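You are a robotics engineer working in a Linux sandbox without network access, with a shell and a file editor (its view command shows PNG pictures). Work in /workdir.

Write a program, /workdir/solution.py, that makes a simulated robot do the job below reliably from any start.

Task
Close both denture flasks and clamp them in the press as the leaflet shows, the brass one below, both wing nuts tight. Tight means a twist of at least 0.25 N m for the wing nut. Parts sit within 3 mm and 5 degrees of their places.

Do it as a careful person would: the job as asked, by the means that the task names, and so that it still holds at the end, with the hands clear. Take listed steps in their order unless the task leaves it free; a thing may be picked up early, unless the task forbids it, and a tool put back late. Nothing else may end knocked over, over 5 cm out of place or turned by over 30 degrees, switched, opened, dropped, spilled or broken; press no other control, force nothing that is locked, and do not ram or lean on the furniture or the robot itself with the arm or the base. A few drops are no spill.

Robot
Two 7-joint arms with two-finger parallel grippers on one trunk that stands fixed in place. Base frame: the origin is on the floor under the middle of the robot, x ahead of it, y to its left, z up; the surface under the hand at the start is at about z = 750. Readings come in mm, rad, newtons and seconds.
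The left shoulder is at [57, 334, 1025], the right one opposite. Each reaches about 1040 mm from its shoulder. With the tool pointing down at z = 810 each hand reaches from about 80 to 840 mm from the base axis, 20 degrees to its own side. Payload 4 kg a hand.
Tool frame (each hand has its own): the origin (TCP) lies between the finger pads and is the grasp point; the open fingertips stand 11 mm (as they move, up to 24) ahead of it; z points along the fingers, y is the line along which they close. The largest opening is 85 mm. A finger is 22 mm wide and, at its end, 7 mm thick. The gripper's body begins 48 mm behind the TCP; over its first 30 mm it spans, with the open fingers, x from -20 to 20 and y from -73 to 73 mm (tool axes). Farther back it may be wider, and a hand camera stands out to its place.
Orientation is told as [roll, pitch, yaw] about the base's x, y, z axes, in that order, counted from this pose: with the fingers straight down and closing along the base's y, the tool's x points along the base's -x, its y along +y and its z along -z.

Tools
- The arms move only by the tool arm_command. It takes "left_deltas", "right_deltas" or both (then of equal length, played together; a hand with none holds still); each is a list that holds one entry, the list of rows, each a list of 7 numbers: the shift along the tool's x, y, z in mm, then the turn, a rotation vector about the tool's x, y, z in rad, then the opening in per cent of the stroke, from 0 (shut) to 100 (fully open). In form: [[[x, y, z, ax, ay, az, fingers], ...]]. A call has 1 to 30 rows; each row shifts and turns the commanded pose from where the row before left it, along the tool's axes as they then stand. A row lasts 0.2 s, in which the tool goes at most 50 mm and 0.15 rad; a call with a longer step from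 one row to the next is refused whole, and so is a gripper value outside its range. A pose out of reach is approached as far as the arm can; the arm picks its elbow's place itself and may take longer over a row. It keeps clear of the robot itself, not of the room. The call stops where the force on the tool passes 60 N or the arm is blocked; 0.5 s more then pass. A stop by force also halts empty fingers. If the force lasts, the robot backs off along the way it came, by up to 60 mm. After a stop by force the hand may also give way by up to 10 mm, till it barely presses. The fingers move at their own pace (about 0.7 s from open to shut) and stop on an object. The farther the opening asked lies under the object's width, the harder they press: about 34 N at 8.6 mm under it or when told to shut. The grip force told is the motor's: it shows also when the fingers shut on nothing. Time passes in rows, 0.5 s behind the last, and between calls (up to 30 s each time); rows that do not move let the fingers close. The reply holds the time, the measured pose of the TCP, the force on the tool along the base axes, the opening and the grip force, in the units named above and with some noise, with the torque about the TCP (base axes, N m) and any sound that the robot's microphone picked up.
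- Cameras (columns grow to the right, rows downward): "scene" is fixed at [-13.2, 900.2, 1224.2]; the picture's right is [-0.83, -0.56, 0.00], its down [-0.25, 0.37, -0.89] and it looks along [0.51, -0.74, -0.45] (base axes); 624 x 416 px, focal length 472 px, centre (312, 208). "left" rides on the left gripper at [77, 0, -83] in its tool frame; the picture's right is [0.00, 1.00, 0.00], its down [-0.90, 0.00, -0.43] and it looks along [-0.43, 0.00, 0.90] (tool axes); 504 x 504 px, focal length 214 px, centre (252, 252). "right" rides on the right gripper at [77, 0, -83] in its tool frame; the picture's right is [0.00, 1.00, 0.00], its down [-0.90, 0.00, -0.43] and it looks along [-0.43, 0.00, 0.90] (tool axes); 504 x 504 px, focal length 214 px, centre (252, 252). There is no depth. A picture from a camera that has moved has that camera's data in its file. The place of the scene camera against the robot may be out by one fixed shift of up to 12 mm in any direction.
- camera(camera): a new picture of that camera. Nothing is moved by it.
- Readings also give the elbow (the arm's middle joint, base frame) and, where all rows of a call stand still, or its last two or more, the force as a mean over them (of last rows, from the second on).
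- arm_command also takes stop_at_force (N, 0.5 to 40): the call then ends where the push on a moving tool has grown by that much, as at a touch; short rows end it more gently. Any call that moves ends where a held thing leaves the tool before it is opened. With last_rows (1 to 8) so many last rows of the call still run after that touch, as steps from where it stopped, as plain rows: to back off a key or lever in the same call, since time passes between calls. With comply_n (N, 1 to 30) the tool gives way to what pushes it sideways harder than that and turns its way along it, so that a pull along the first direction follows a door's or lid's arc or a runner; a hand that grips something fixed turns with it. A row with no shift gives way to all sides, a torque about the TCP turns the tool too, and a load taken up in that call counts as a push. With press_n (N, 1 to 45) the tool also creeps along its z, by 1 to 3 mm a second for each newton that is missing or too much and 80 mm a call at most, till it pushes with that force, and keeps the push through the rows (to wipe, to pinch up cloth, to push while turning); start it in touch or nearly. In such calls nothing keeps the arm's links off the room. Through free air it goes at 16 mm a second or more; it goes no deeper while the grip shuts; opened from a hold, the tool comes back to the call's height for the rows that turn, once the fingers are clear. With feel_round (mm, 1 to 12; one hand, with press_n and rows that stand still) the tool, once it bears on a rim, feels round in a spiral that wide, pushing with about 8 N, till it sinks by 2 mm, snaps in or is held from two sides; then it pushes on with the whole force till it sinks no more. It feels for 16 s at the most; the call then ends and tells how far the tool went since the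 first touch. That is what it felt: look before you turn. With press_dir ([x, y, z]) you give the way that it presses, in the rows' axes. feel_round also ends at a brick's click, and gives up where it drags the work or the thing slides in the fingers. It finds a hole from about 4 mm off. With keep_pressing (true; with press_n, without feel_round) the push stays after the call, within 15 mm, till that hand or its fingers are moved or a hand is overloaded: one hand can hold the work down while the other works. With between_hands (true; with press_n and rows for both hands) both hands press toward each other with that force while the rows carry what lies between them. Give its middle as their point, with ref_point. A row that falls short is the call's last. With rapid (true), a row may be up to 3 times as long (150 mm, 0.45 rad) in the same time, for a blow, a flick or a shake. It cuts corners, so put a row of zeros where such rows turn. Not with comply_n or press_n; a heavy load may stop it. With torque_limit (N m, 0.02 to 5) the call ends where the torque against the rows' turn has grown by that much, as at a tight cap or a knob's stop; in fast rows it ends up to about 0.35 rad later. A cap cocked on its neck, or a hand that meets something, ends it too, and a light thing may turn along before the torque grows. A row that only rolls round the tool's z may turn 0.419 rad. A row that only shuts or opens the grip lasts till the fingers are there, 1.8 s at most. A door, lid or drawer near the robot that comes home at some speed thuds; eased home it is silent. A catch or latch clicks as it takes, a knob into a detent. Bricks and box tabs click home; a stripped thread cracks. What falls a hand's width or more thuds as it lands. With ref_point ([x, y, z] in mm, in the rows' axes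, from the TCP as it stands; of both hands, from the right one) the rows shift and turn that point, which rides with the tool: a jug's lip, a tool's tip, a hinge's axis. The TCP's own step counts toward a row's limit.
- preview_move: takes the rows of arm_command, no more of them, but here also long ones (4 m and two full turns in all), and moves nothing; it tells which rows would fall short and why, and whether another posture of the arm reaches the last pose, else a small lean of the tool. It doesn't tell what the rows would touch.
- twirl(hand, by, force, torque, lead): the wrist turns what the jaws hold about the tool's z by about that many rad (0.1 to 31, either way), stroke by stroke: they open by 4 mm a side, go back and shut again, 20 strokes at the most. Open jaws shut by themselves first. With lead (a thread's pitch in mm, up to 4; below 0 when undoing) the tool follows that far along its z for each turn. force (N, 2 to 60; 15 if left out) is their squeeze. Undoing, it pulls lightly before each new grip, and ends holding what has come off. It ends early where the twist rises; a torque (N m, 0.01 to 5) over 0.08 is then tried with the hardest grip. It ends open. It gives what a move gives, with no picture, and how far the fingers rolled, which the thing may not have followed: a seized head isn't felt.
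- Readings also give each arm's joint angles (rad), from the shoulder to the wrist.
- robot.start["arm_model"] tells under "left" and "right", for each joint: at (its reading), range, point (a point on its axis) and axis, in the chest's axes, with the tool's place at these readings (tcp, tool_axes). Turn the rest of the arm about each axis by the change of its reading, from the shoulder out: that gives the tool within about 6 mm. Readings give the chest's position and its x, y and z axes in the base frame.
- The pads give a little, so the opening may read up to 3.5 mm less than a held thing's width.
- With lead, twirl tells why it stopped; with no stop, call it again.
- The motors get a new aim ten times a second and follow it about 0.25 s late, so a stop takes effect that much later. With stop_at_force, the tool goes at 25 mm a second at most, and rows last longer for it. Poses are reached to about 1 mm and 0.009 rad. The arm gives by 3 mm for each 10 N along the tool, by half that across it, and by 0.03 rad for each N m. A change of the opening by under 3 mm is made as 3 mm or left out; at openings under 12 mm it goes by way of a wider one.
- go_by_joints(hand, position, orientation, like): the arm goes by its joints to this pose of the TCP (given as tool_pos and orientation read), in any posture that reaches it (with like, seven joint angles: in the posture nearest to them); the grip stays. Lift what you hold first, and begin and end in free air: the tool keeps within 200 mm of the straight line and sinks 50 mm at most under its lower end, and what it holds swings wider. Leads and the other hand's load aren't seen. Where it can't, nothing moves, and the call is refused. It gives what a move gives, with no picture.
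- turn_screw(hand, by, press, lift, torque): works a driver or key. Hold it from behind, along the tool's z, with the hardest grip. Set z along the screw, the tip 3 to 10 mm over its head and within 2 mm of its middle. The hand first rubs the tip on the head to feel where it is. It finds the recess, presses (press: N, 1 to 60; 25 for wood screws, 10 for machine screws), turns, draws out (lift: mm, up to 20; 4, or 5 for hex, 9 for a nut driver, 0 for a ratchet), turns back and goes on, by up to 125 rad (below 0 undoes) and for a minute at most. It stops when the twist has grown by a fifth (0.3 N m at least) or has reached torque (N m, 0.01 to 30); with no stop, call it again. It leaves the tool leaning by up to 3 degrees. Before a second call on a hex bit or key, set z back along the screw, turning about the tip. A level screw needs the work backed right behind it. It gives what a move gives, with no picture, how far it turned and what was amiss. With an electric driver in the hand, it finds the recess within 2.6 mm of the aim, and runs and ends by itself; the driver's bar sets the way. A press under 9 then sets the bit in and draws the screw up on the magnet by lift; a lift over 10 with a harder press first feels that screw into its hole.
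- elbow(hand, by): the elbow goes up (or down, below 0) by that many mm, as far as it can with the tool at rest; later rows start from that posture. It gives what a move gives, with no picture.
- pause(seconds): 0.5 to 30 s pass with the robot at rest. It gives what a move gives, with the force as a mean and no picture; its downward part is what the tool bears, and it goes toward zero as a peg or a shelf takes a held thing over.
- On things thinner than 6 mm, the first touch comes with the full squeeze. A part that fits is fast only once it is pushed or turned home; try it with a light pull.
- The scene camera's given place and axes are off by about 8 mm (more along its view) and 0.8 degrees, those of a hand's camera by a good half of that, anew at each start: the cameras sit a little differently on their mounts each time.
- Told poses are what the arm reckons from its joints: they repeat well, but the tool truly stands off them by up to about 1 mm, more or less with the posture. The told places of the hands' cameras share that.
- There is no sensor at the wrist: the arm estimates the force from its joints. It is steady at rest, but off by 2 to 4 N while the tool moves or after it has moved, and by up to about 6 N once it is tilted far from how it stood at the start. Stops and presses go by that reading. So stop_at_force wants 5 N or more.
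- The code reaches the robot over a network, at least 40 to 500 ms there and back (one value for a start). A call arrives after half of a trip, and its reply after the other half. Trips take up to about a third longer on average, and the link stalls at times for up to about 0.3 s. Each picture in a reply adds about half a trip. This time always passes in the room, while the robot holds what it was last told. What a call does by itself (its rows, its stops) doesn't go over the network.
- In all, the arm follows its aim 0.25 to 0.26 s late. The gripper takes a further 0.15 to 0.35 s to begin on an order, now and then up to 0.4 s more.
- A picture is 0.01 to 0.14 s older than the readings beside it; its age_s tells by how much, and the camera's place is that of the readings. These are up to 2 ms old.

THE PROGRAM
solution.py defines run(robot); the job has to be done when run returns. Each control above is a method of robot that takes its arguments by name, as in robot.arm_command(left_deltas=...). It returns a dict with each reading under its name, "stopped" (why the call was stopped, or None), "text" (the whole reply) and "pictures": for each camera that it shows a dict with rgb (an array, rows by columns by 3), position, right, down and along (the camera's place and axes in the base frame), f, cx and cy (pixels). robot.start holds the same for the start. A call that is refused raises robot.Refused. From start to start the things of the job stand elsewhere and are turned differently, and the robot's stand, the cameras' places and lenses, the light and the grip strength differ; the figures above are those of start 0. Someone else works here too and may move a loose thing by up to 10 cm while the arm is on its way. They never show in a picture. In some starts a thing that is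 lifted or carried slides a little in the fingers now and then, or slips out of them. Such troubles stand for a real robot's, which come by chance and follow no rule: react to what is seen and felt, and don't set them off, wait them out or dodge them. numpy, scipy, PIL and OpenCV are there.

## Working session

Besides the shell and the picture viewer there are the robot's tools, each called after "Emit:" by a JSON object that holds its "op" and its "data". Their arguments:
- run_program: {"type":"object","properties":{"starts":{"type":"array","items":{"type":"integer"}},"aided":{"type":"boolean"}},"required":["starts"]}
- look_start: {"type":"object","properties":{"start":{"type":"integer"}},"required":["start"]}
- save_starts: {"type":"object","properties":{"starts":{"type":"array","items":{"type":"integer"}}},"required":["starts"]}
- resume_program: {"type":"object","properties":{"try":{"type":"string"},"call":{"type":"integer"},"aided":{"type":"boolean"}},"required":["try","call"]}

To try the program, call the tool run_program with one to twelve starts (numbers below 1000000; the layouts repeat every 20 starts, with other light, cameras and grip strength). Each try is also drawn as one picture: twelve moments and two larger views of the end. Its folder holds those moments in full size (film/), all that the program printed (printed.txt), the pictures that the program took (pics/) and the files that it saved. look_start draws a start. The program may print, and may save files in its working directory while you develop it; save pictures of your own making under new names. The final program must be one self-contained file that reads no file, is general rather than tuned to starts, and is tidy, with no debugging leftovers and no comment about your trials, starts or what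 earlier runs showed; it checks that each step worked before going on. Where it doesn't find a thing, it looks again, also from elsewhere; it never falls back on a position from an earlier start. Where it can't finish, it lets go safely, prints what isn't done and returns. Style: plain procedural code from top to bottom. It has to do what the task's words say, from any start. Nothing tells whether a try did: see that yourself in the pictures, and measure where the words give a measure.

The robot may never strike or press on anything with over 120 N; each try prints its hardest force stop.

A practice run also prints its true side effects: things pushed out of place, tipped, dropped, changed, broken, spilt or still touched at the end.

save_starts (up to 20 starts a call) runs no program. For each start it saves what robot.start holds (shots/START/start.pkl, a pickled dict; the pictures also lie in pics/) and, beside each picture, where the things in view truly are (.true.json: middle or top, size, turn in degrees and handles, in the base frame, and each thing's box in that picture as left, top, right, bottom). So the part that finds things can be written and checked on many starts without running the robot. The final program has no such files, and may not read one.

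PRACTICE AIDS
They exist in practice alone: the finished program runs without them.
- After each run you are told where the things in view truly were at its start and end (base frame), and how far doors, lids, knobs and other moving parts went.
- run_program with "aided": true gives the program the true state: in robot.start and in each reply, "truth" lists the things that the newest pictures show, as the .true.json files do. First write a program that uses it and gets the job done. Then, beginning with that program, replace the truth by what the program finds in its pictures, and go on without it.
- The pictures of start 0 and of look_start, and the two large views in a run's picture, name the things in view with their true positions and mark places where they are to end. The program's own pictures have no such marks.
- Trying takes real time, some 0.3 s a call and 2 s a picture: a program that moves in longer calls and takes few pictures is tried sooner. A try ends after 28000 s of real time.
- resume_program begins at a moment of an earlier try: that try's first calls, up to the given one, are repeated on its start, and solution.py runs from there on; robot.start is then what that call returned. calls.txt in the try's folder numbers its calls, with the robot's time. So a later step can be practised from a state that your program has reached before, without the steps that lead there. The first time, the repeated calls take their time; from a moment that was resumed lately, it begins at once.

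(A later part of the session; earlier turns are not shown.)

Emit:
{"op": "run_program", "data": {"starts": [182,183,184,185,186,187,188,189,190,191,192,193]}}

```text
start 182: the program ran to its end; ended at 1548 s after 666 calls; force stops 0; side effects: none; picture: runs/069_start182/film.png
truly, at the start (base frame, mm): flask press middle [588.0, 64.0, 843.0], turned -99.0 degrees; brass flask bottom middle [332.0, 472.0, 778.0], turned -167.0 degrees; brass flask ring middle [570.0, 419.0, 775.0], turned -94.0 degrees; brass flask lid middle [570.0, 278.0, 766.0], turned -94.0 degrees; alloy flask bottom middle [381.0, -170.0, 778.0], turned 58.0 degrees; alloy flask ring middle [571.0, -119.0, 775.0], turned -34.0 degrees; alloy flask lid middle [586.0, -288.0, 766.0], turned 175.0 degrees; pressure bar middle [389.0, -338.0, 767.0], turned 81.0 degrees; press spring middle [746.0, 407.0, 761.0], turned 39.0 degrees; press spring middle [579.0, 182.0, 760.0], turned 170.0 degrees; wing nut middle [445.0, 121.0, 763.0], turned 85.0 degrees; wing nut middle [445.0, 32.0, 763.0], turned 112.0 degrees; right flask board middle [505.0, -210.0, 758.0], turned -90.0 degrees; left flask board middle [482.0, 355.0, 760.0], turned -94.0 degrees
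truly, at the end (base frame, mm): flask press middle [587.0, 64.0, 843.0], turned -99.0 degrees; brass flask bottom middle [588.0, 64.0, 786.0], turned -99.0 degrees; brass flask ring middle [588.0, 63.0, 807.0], turned 81.0 degrees; brass flask lid middle [588.0, 63.0, 826.0], turned -99.0 degrees; alloy flask bottom middle [588.0, 63.0, 848.0], turned -99.0 degrees; alloy flask ring middle [588.0, 64.0, 869.0], turned -99.0 degrees; alloy flask lid middle [588.0, 64.0, 888.0], turned -99.0 degrees; pressure bar middle [588.0, 64.0, 896.0], turned -99.0 degrees; press spring middle [598.0, 128.0, 913.0], turned -151.0 degrees; press spring middle [578.0, -2.0, 913.0], turned 57.0 degrees; wing nut middle [598.0, 129.0, 937.0], turned -173.0 degrees; wing nut middle [577.0, -1.0, 937.0], turned -55.0 degrees; left flask board middle [482.0, 355.0, 760.0], turned -94.0 degrees; right flask board middle [505.0, -210.0, 758.0], turned -90.0 degrees
brass ring: it has slipped out of the fingers
first spring: it has slipped out of the fingers
first spring: it has slipped out of the fingers
first spring: it does not go into its place
first spring: it has been moved
second spring: left hand out of reach, approached as far as the arm can
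second nut: it has slipped out of the fingers
Both flasks are clamped in the press and both nuts are tight.

start 183: the program ran to its end; ended at 1219 s after 472 calls; force stops 0; side effects: none; picture: runs/069_start183/film.png
truly, at the start (base frame, mm): flask press middle [444.0, 113.0, 843.0], turned -91.0 degrees; brass flask bottom middle [277.0, 523.0, 778.0], turned 38.0 degrees; brass flask ring middle [589.0, 470.0, 772.0], turned -22.0 degrees; brass flask lid middle [499.0, 320.0, 766.0], turned -90.0 degrees; alloy flask bottom middle [297.0, -65.0, 778.0], turned 15.0 degrees; alloy flask ring middle [472.0, -113.0, 775.0], turned 105.0 degrees; alloy flask lid middle [539.0, -292.0, 765.0], turned -60.0 degrees; pressure bar middle [399.0, -291.0, 763.0], turned 93.0 degrees; press spring middle [332.0, 215.0, 761.0], turned -87.0 degrees; press spring middle [320.0, 53.0, 761.0], turned 10.0 degrees; wing nut middle [332.0, 162.0, 763.0], turned 101.0 degrees; wing nut middle [423.0, 583.0, 763.0], turned -84.0 degrees; right flask board middle [399.0, -145.0, 758.0], turned -91.0 degrees; left flask board middle [405.0, 390.0, 760.0], turned -90.0 degrees; flask press leaflet middle [729.0, 131.0, 883.0], turned -92.0 degrees
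truly, at the end (base frame, mm): flask press middle [444.0, 113.0, 843.0], turned -91.0 degrees; brass flask bottom middle [444.0, 112.0, 786.0], turned -92.0 degrees; brass flask ring middle [443.0, 112.0, 807.0], turned -92.0 degrees; brass flask lid middle [443.0, 113.0, 826.0], turned -92.0 degrees; alloy flask bottom middle [444.0, 113.0, 848.0], turned -92.0 degrees; alloy flask ring middle [443.0, 113.0, 869.0], turned 89.0 degrees; alloy flask lid middle [443.0, 113.0, 888.0], turned -91.0 degrees; pressure bar middle [444.0, 113.0, 896.0], turned -92.0 degrees; press spring middle [443.0, 47.0, 913.0], turned -88.0 degrees; press spring middle [445.0, 178.0, 913.0], turned 14.0 degrees; wing nut middle [442.0, 47.0, 937.0], turned 12.0 degrees; wing nut middle [445.0, 179.0, 937.0], turned 29.0 degrees; left flask board middle [405.0, 390.0, 760.0], turned -90.0 degrees; right flask board middle [399.0, -145.0, 758.0], turned -91.0 degrees; flask press leaflet middle [729.0, 131.0, 883.0], turned -92.0 degrees
alloy bottom: it has shifted in the fingers
alloy ring: it has slipped out of the fingers
Both flasks are clamped in the press and both nuts are tight.

start 184: the program ran to its end; ended at 1013 s after 446 calls; force stops 0; side effects: none; picture: runs/069_start184/film.png
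truly, at the start (base frame, mm): flask press middle [464.0, 102.0, 843.0], turned -97.0 degrees; brass flask bottom middle [281.0, 246.0, 778.0], turned -109.0 degrees; brass flask ring middle [579.0, 486.0, 774.0], turned -102.0 degrees; brass flask lid middle [472.0, 292.0, 766.0], turned 0.0 degrees; alloy flask bottom middle [299.0, 12.0, 775.0], turned 90.0 degrees; alloy flask ring middle [532.0, -115.0, 775.0], turned 3.0 degrees; alloy flask lid middle [519.0, -290.0, 766.0], turned 76.0 degrees; pressure bar middle [328.0, -224.0, 770.0], turned 123.0 degrees; press spring middle [479.0, 420.0, 769.0], turned 132.0 degrees; press spring middle [571.0, 134.0, 761.0], turned -133.0 degrees; wing nut middle [248.0, 92.0, 763.0], turned -157.0 degrees; wing nut middle [350.0, 560.0, 763.0], turned -159.0 degrees; right flask board middle [400.0, -167.0, 758.0], turned -94.0 degrees; left flask board middle [405.0, 390.0, 760.0], turned -90.0 degrees; flask press leaflet middle [711.0, 147.0, 883.0], turned -89.0 degrees
truly, at the end (base frame, mm): flask press middle [464.0, 102.0, 843.0], turned -97.0 degrees; brass flask bottom middle [464.0, 102.0, 786.0], turned -97.0 degrees; brass flask ring middle [465.0, 103.0, 807.0], turned -97.0 degrees; brass flask lid middle [464.0, 103.0, 826.0], turned 83.0 degrees; alloy flask bottom middle [465.0, 102.0, 848.0], turned -97.0 degrees; alloy flask ring middle [464.0, 103.0, 869.0], turned 83.0 degrees; alloy flask lid middle [464.0, 103.0, 888.0], turned 83.0 degrees; pressure bar middle [464.0, 102.0, 896.0], turned -97.0 degrees; press spring middle [472.0, 168.0, 913.0], turned 140.0 degrees; press spring middle [457.0, 37.0, 913.0], turned -119.0 degrees; wing nut middle [456.0, 37.0, 937.0], turned -29.0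 degrees; wing nut middle [472.0, 168.0, 937.0], turned 138.0 degrees; left flask board middle [405.0, 390.0, 760.0], turned -90.0 degrees; right flask board middle [400.0, -167.0, 758.0], turned -94.0 degrees; flask press leaflet middle [711.0, 147.0, 883.0], turned -89.0 degrees
Both flasks are clamped in the press and both nuts are tight.

start 185: the program ran to its end; ended at 1144 s after 487 calls; force stops 0; side effects: none; picture: runs/069_start185/film.png
truly, at the start (base frame, mm): flask press middle [633.0, 61.0, 843.0], turned -102.0 degrees; brass flask bottom middle [485.0, 443.0, 778.0], turned 36.0 degrees; brass flask ring middle [668.0, 506.0, 772.0], turned 70.0 degrees; brass flask lid middle [617.0, 235.0, 766.0], turned 82.0 degrees; alloy flask bottom middle [457.0, -180.0, 778.0], turned -85.0 degrees; alloy flask ring middle [610.0, -157.0, 775.0], turned -104.0 degrees; alloy flask lid middle [653.0, -353.0, 766.0], turned 109.0 degrees; pressure bar middle [472.0, -347.0, 768.0], turned -108.0 degrees; press spring middle [682.0, 370.0, 769.0], turned 104.0 degrees; press spring middle [359.0, 309.0, 761.0], turned -149.0 degrees; wing nut middle [501.0, 66.0, 763.0], turned 147.0 degrees; wing nut middle [411.0, 232.0, 771.0], turned -130.0 degrees; right flask board middle [547.0, -243.0, 758.0], turned -85.0 degrees; left flask board middle [556.0, 344.0, 760.0], turned -93.0 degrees
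truly, at the end (base frame, mm): flask press middle [634.0, 61.0, 843.0], turned -102.0 degrees; brass flask bottom middle [634.0, 61.0, 786.0], turned -102.0 degrees; brass flask ring middle [635.0, 61.0, 807.0], turned -102.0 degrees; brass flask lid middle [635.0, 61.0, 826.0], turned 78.0 degrees; alloy flask bottom middle [635.0, 61.0, 848.0], turned -102.0 degrees; alloy flask ring middle [634.0, 61.0, 869.0], turned -102.0 degrees; alloy flask lid middle [634.0, 62.0, 888.0], turned 79.0 degrees; pressure bar middle [634.0, 62.0, 896.0], turned 78.0 degrees; press spring middle [647.0, 126.0, 912.0], turned 104.0 degrees; press spring middle [621.0, -4.0, 913.0], turned 168.0 degrees; wing nut middle [647.0, 126.0, 936.0], turned 96.0 degrees; wing nut middle [620.0, -4.0, 937.0], turned 58.0 degrees; left flask board middle [556.0, 344.0, 760.0], turned -93.0 degrees; right flask board middle [547.0, -243.0, 758.0], turned -85.0 degrees
brass bottom: it has slipped out of the fingers
alloy bottom: it has shifted in the fingers
Both flasks are clamped in the press and both nuts are tight.

start 186: the program ran to its end; ended at 1101 s after 455 calls; force stops 0; side effects: none; picture: runs/069_start186/film.png
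truly, at the start (base frame, mm): flask press middle [582.0, 105.0, 843.0], turned -97.0 degrees; brass flask bottom middle [343.0, 421.0, 778.0], turned -17.0 degrees; brass flask ring middle [599.0, 493.0, 775.0], turned -172.0 degrees; brass flask lid middle [581.0, 309.0, 766.0], turned 144.0 degrees; alloy flask bottom middle [388.0, -60.0, 778.0], turned -47.0 degrees; alloy flask ring middle [613.0, -83.0, 775.0], turned 75.0 degrees; alloy flask lid middle [651.0, -299.0, 766.0], turned 158.0 degrees; pressure bar middle [369.0, -229.0, 764.0], turned 92.0 degrees; press spring middle [354.0, 192.0, 761.0], turned -159.0 degrees; press spring middle [469.0, 109.0, 761.0], turned -1.0 degrees; wing nut middle [333.0, 66.0, 763.0], turned -72.0 degrees; wing nut middle [340.0, 289.0, 771.0], turned 162.0 degrees; left flask board middle [480.0, 396.0, 760.0], turned -93.0 degrees; right flask board middle [505.0, -171.0, 758.0], turned -89.0 degrees; flask press leaflet middle [822.0, 98.0, 883.0], turned -84.0 degrees
truly, at the end (base frame, mm): flask press middle [582.0, 105.0, 843.0], turned -97.0 degrees; brass flask bottom middle [582.0, 105.0, 786.0], turned -98.0 degrees; brass flask ring middle [582.0, 105.0, 807.0], turned 83.0 degrees; brass flask lid middle [582.0, 104.0, 826.0], turned 83.0 degrees; alloy flask bottom middle [582.0, 104.0, 848.0], turned -97.0 degrees; alloy flask ring middle [583.0, 104.0, 869.0], turned -97.0 degrees; alloy flask lid middle [582.0, 104.0, 888.0], turned 83.0 degrees; pressure bar middle [582.0, 105.0, 896.0], turned -97.0 degrees; press spring middle [574.0, 39.0, 912.0], turned -145.0 degrees; press spring middle [590.0, 170.0, 913.0], turned 67.0 degrees; wing nut middle [590.0, 170.0, 937.0], turned 85.0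 degrees; wing nut middle [574.0, 39.0, 936.0], turned 66.0 degrees; left flask board middle [480.0, 396.0, 760.0], turned -93.0 degrees; right flask board middle [505.0, -171.0, 758.0], turned -89.0 degrees
second spring: it has been moved
Both flasks are clamped in the press and both nuts are tight.

start 187: the program ran to its end; ended at 1856 s after 710 calls; force stops 0; side effects: none; picture: runs/069_start187/film.png
truly, at the start (base frame, mm): flask press middle [475.0, 129.0, 843.0], turned -79.0 degrees; brass flask bottom middle [349.0, 593.0, 775.0], turned 102.0 degrees; brass flask ring middle [534.0, 543.0, 775.0], turned 102.0 degrees; brass flask lid middle [523.0, 360.0, 766.0], turned 143.0 degrees; alloy flask bottom middle [317.0, -319.0, 778.0], turned 100.0 degrees; alloy flask ring middle [541.0, -114.0, 775.0], turned -90.0 degrees; alloy flask lid middle [556.0, -317.0, 766.0], turned -132.0 degrees; pressure bar middle [430.0, -310.0, 767.0], turned 98.0 degrees; press spring middle [337.0, 460.0, 769.0], turned -76.0 degrees; press spring middle [352.0, 79.0, 761.0], turned 61.0 degrees; wing nut middle [326.0, 153.0, 763.0], turned -130.0 degrees; wing nut middle [347.0, 295.0, 771.0], turned 65.0 degrees; left flask board middle [465.0, 429.0, 760.0], turned -91.0 degrees; right flask board middle [457.0, -184.0, 758.0], turned -90.0 degrees; flask press leaflet middle [785.0, 104.0, 883.0], turned -92.0 degrees
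truly, at the end (base frame, mm): flask press middle [475.0, 129.0, 843.0], turned -79.0 degrees; brass flask bottom middle [476.0, 129.0, 786.0], turned -79.0 degrees; brass flask ring middle [476.0, 129.0, 807.0], turned 100.0 degrees; brass flask lid middle [476.0, 129.0, 826.0], turned 100.0 degrees; alloy flask bottom middle [475.0, 128.0, 848.0], turned -79.0 degrees; alloy flask ring middle [475.0, 128.0, 869.0], turned -79.0 degrees; alloy flask lid middle [475.0, 128.0, 888.0], turned -80.0 degrees; pressure bar middle [475.0, 129.0, 896.0], turned 101.0 degrees; press spring middle [463.0, 193.0, 913.0], turned -102.0 degrees; press spring middle [488.0, 63.0, 912.0], turned 46.0 degrees; wing nut middle [487.0, 64.0, 936.0], turned 86.0 degrees; wing nut middle [463.0, 194.0, 937.0], turned -134.0 degrees; left flask board middle [465.0, 429.0, 760.0], turned -91.0 degrees; right flask board middle [457.0, -184.0, 758.0], turned -90.0 degrees
brass bottom: it has been moved
brass bottom: it has slipped out of the fingers
alloy bottom: it has slipped out of the fingers
bar: it has slipped out of the fingers
second nut: it has slipped out of the fingers
second nut: it has slipped out of the fingers
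second nut: it has slipped out of the fingers
second nut: it has slipped out of the fingers
second nut: it has shifted in the fingers
second nut: it has slipped out of the fingers
Both flasks are clamped in the press and both nuts are tight.

start 188: the program ran to its end; ended at 1355 s after 567 calls; force stops 0; side effects: none; picture: runs/069_start188/film.png
truly, at the start (base frame, mm): flask press middle [495.0, 111.0, 843.0], turned -88.0 degrees; brass flask bottom middle [346.0, 448.0, 778.0], turned 71.0 degrees; brass flask ring middle [499.0, 411.0, 775.0], turned 85.0 degrees; brass flask lid middle [487.0, 273.0, 766.0], turned -69.0 degrees; alloy flask bottom middle [297.0, -89.0, 778.0], turned 76.0 degrees; alloy flask ring middle [505.0, -147.0, 775.0], turned -89.0 degrees; alloy flask lid middle [566.0, -296.0, 764.0], turned 114.0 degrees; pressure bar middle [405.0, -294.0, 765.0], turned -79.0 degrees; press spring middle [392.0, 598.0, 761.0], turned -145.0 degrees; press spring middle [329.0, 276.0, 769.0], turned 149.0 degrees; wing nut middle [243.0, 131.0, 763.0], turned -74.0 degrees; wing nut middle [302.0, 329.0, 771.0], turned -136.0 degrees; left flask board middle [405.0, 390.0, 760.0], turned -90.0 degrees; right flask board middle [419.0, -144.0, 758.0], turned -89.0 degrees; flask press leaflet middle [744.0, 110.0, 883.0], turned -93.0 degrees
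truly, at the end (base frame, mm): flask press middle [495.0, 111.0, 843.0], turned -88.0 degrees; brass flask bottom middle [495.0, 111.0, 786.0], turned -89.0 degrees; brass flask ring middle [496.0, 111.0, 807.0], turned 91.0 degrees; brass flask lid middle [496.0, 111.0, 826.0], turned -88.0 degrees; alloy flask bottom middle [495.0, 111.0, 848.0], turned -88.0 degrees; alloy flask ring middle [495.0, 111.0, 869.0], turned -88.0 degrees; alloy flask lid middle [495.0, 111.0, 888.0], turned 92.0 degrees; pressure bar middle [494.0, 110.0, 896.0], turned 92.0 degrees; press spring middle [498.0, 44.0, 912.0], turned -141.0 degrees; press spring middle [493.0, 176.0, 913.0], turned 134.0 degrees; wing nut middle [493.0, 177.0, 937.0], turned 45.0 degrees; wing nut middle [497.0, 45.0, 936.0], turned 93.0 degrees; left flask board middle [405.0, 390.0, 760.0], turned -90.0 degrees; right flask board middle [419.0, -144.0, 758.0], turned -89.0 degrees
brass bottom: it has slipped out of the fingers
brass bottom: it has shifted in the fingers
alloy bottom: it has shifted in the fingers
alloy bottom: it has slipped out of the fingers
Both flasks are clamped in the press and both nuts are tight.

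start 189: the program ran to its end; ended at 1215 s after 450 calls; force stops 0; side effects: none; picture: runs/069_start189/film.png
truly, at the start (base frame, mm): flask press middle [493.0, -24.0, 843.0], turned -83.0 degrees; brass flask bottom middle [363.0, 345.0, 778.0], turned -54.0 degrees; brass flask ring middle [587.0, 354.0, 775.0], turned -55.0 degrees; brass flask lid middle [570.0, 192.0, 766.0], turned 25.0 degrees; alloy flask bottom middle [321.0, -40.0, 770.0], turned 51.0 degrees; alloy flask ring middle [332.0, -268.0, 775.0], turned 70.0 degrees; alloy flask lid middle [602.0, -382.0, 766.0], turned 110.0 degrees; pressure bar middle [357.0, -494.0, 766.0], turned -60.0 degrees; press spring middle [476.0, 175.0, 769.0], turned -167.0 degrees; press spring middle [625.0, -88.0, 761.0], turned 179.0 degrees; wing nut middle [298.0, 82.0, 763.0], turned 71.0 degrees; wing nut middle [270.0, 195.0, 763.0], turned 115.0 degrees; right flask board middle [444.0, -343.0, 758.0], turned -87.0 degrees; left flask board middle [455.0, 240.0, 760.0], turned -90.0 degrees
truly, at the end (base frame, mm): flask press middle [493.0, -24.0, 843.0], turned -83.0 degrees; brass flask bottom middle [494.0, -24.0, 786.0], turned -83.0 degrees; brass flask ring middle [494.0, -24.0, 807.0], turned -83.0 degrees; brass flask lid middle [495.0, -24.0, 826.0], turned 97.0 degrees; alloy flask bottom middle [494.0, -24.0, 848.0], turned -83.0 degrees; alloy flask ring middle [494.0, -24.0, 869.0], turned 97.0 degrees; alloy flask lid middle [493.0, -24.0, 888.0], turned 97.0 degrees; pressure bar middle [493.0, -24.0, 896.0], turned -83.0 degrees; press spring middle [501.0, -91.0, 913.0], turned -179.0 degrees; press spring middle [485.0, 42.0, 913.0],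 turned 162.0 degrees; wing nut middle [501.0, -90.0, 937.0], turned 19.0 degrees; wing nut middle [486.0, 41.0, 937.0], turned 53.0 degrees; right flask board middle [444.0, -343.0, 758.0], turned -87.0 degrees; left flask board middle [455.0, 240.0, 760.0], turned -90.0 degrees
brass lid: it has been moved
Both flasks are clamped in the press and both nuts are tight.

start 190: the program ran to its end; ended at 1121 s after 461 calls; force stops 0; side effects: none; picture: runs/069_start190/film.png
truly, at the start (base frame, mm): flask press middle [482.0, 51.0, 843.0], turned -92.0 degrees; brass flask bottom middle [284.0, 428.0, 778.0], turned -103.0 degrees; brass flask ring middle [514.0, 450.0, 773.0], turned -13.0 degrees; brass flask lid middle [476.0, 252.0, 766.0], turned 158.0 degrees; alloy flask bottom middle [299.0, -98.0, 778.0], turned 82.0 degrees; alloy flask ring middle [492.0, -156.0, 775.0], turned -94.0 degrees; alloy flask lid middle [545.0, -364.0, 766.0], turned 14.0 degrees; pressure bar middle [350.0, -372.0, 762.0], turned -143.0 degrees; press spring middle [344.0, 231.0, 769.0], turned -141.0 degrees; press spring middle [320.0, 142.0, 761.0], turned -102.0 degrees; wing nut middle [297.0, 203.0, 771.0], turned 81.0 degrees; wing nut middle [346.0, 7.0, 763.0], turned 21.0 degrees; right flask board middle [404.0, -220.0, 758.0], turned -94.0 degrees; left flask board middle [373.0, 317.0, 760.0], turned -90.0 degrees; flask press leaflet middle [697.0, 74.0, 883.0], turned -92.0 degrees
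truly, at the end (base frame, mm): flask press middle [482.0, 50.0, 843.0], turned -92.0 degrees; brass flask bottom middle [483.0, 50.0, 786.0], turned -92.0 degrees; brass flask ring middle [483.0, 50.0, 807.0], turned -92.0 degrees; brass flask lid middle [483.0, 50.0, 826.0], turned -91.0 degrees; alloy flask bottom middle [483.0, 50.0, 848.0], turned -92.0 degrees; alloy flask ring middle [483.0, 50.0, 869.0], turned -91.0 degrees; alloy flask lid middle [483.0, 49.0, 888.0], turned 89.0 degrees; pressure bar middle [483.0, 50.0, 896.0], turned -92.0 degrees; press spring middle [484.0, 115.0, 913.0], turned -143.0 degrees; press spring middle [481.0, -16.0, 912.0], turned -111.0 degrees; wing nut middle [484.0, 116.0, 937.0], turned 127.0 degrees; wing nut middle [480.0, -16.0, 936.0], turned 66.0 degrees; right flask board middle [404.0, -220.0, 758.0], turned -94.0 degrees; left flask board middle [373.0, 317.0, 760.0], turned -90.0 degrees
alloy bottom: it has slipped out of the fingers
alloy lid: it has slipped out of the fingers
Both flasks are clamped in the press and both nuts are tight.

start 191: the program ran to its end; ended at 1040 s after 475 calls; force stops 0; side effects: none; picture: runs/069_start191/film.png
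truly, at the start (base frame, mm): flask press middle [442.0, 113.0, 843.0], turned -102.0 degrees; brass flask bottom middle [321.0, 537.0, 778.0], turned -56.0 degrees; brass flask ring middle [525.0, 519.0, 775.0], turned 167.0 degrees; brass flask lid middle [481.0, 310.0, 766.0], turned 2.0 degrees; alloy flask bottom middle [312.0, -107.0, 778.0], turned -95.0 degrees; alloy flask ring middle [477.0, -102.0, 775.0], turned -123.0 degrees; alloy flask lid middle [484.0, -338.0, 765.0], turned 10.0 degrees; pressure bar middle [334.0, -296.0, 772.0], turned 55.0 degrees; press spring middle [319.0, 196.0, 761.0], turned 176.0 degrees; press spring middle [314.0, 52.0, 761.0], turned -150.0 degrees; wing nut middle [384.0, 347.0, 771.0], turned -147.0 degrees; wing nut middle [291.0, 135.0, 763.0], turned 68.0 degrees; right flask board middle [395.0, -196.0, 758.0], turned -81.0 degrees; left flask board middle [392.0, 413.0, 760.0], turned -90.0 degrees; flask press leaflet middle [733.0, 111.0, 883.0], turned -80.0 degrees
truly, at the end (base frame, mm): flask press middle [442.0, 113.0, 843.0], turned -102.0 degrees; brass flask bottom middle [442.0, 113.0, 786.0], turned -101.0 degrees; brass flask ring middle [442.0, 113.0, 807.0], turned 79.0 degrees; brass flask lid middle [442.0, 113.0, 826.0], turned 79.0 degrees; alloy flask bottom middle [442.0, 113.0, 848.0], turned -102.0 degrees; alloy flask ring middle [442.0, 112.0, 869.0], turned -102.0 degrees; alloy flask lid middle [442.0, 112.0, 888.0], turned 78.0 degrees; pressure bar middle [442.0, 112.0, 896.0], turned 78.0 degrees; press spring middle [429.0, 48.0, 912.0], turned 138.0 degrees; press spring middle [456.0, 178.0, 913.0], turned -138.0 degrees; wing nut middle [455.0, 178.0, 937.0], turned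 -137.0 degrees; wing nut middle [429.0, 48.0, 936.0], turned 64.0 degrees; left flask board middle [392.0, 413.0, 760.0], turned -90.0 degrees; right flask board middle [395.0, -196.0, 758.0], turned -81.0 degrees
alloy bottom: it has slipped out of the fingers
first nut: it has slipped out of the fingers
Both flasks are clamped in the press and both nuts are tight.

start 192: the program ran to its end; ended at 985 s after 437 calls; force stops 0; side effects: none; picture: runs/069_start192/film.png
truly, at the start (base frame, mm): flask press middle [492.0, 59.0, 843.0], turned -87.0 degrees; brass flask bottom middle [311.0, 209.0, 778.0], turned 140.0 degrees; brass flask ring middle [601.0, 434.0, 775.0], turned 53.0 degrees; brass flask lid middle [529.0, 299.0, 766.0], turned 87.0 degrees; alloy flask bottom middle [289.0, -157.0, 777.0], turned -150.0 degrees; alloy flask ring middle [308.0, 49.0, 767.0], turned -4.0 degrees; alloy flask lid middle [585.0, -121.0, 766.0], turned -5.0 degrees; pressure bar middle [615.0, -365.0, 763.0], turned 84.0 degrees; press spring middle [471.0, 523.0, 761.0], turned -67.0 degrees; press spring middle [388.0, -29.0, 761.0], turned -76.0 degrees; wing nut middle [408.0, 549.0, 763.0], turned 159.0 degrees; wing nut middle [628.0, 136.0, 763.0], turned -133.0 degrees; left flask board middle [455.0, 340.0, 760.0], turned -90.0 degrees; right flask board middle [464.0, -221.0, 758.0], turned -86.0 degrees; flask press leaflet middle [792.0, 66.0, 883.0], turned -86.0 degrees
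truly, at the end (base frame, mm): flask press middle [492.0, 59.0, 843.0], turned -87.0 degrees; brass flask bottom middle [492.0, 58.0, 786.0], turned -87.0 degrees; brass flask ring middle [493.0, 58.0, 807.0], turned -87.0 degrees; brass flask lid middle [492.0, 58.0, 826.0], turned 93.0 degrees; alloy flask bottom middle [492.0, 58.0, 848.0], turned -87.0 degrees; alloy flask ring middle [492.0, 58.0, 869.0], turned -87.0 degrees; alloy flask lid middle [493.0, 58.0, 888.0], turned -87.0 degrees; pressure bar middle [491.0, 59.0, 896.0], turned 93.0 degrees; press spring middle [496.0, -8.0, 912.0], turned -81.0 degrees; press spring middle [488.0, 124.0, 913.0], turned -86.0 degrees; wing nut middle [496.0, -7.0, 936.0], turned 70.0 degrees; wing nut middle [488.0, 124.0, 937.0], turned -141.0 degrees; left flask board middle [455.0, 340.0, 760.0], turned -90.0 degrees; right flask board middle [464.0, -221.0, 758.0], turned -86.0 degrees
Both flasks are clamped in the press and both nuts are tight.

start 193: the program ran to its end; ended at 997 s after 441 calls; force stops 0; side effects: none; picture: runs/069_start193/film.png
truly, at the start (base frame, mm): flask press middle [591.0, 84.0, 843.0], turned -87.0 degrees; brass flask bottom middle [463.0, 481.0, 778.0], turned 83.0 degrees; brass flask ring middle [657.0, 557.0, 772.0], turned -74.0 degrees; brass flask lid middle [589.0, 274.0, 766.0], turned -2.0 degrees; alloy flask bottom middle [444.0, -123.0, 778.0], turned -91.0 degrees; alloy flask ring middle [598.0, -116.0, 775.0], turned -71.0 degrees; alloy flask lid middle [552.0, -352.0, 764.0], turned 148.0 degrees; pressure bar middle [371.0, -288.0, 764.0], turned -79.0 degrees; press spring middle [709.0, 357.0, 769.0], turned 141.0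 degrees; press spring middle [447.0, 127.0, 761.0], turned -119.0 degrees; wing nut middle [366.0, 359.0, 763.0], turned 65.0 degrees; wing nut middle [465.0, 79.0, 763.0], turned -170.0 degrees; right flask board middle [527.0, -195.0, 758.0], turned -91.0 degrees; left flask board middle [555.0, 390.0, 760.0], turned -90.0 degrees
truly, at the end (base frame, mm): flask press middle [591.0, 84.0, 843.0], turned -87.0 degrees; brass flask bottom middle [592.0, 84.0, 786.0], turned -87.0 degrees; brass flask ring middle [592.0, 84.0, 807.0], turned 93.0 degrees; brass flask lid middle [592.0, 83.0, 826.0], turned 93.0 degrees; alloy flask bottom middle [591.0, 84.0, 848.0], turned -87.0 degrees; alloy flask ring middle [592.0, 84.0, 869.0], turned 93.0 degrees; alloy flask lid middle [592.0, 85.0, 888.0], turned -87.0 degrees; pressure bar middle [592.0, 83.0, 896.0], turned 93.0 degrees; press spring middle [596.0, 17.0, 913.0], turned 141.0 degrees; press spring middle [588.0, 150.0, 913.0], turned -117.0 degrees; wing nut middle [588.0, 150.0, 937.0], turned 173.0 degrees; wing nut middle [595.0, 18.0, 937.0], turned -29.0 degrees; left flask board middle [555.0, 390.0, 760.0], turned -90.0 degrees; right flask board middle [527.0, -195.0, 758.0], turned -91.0 degrees
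Both flasks are clamped in the press and both nuts are tight.
```

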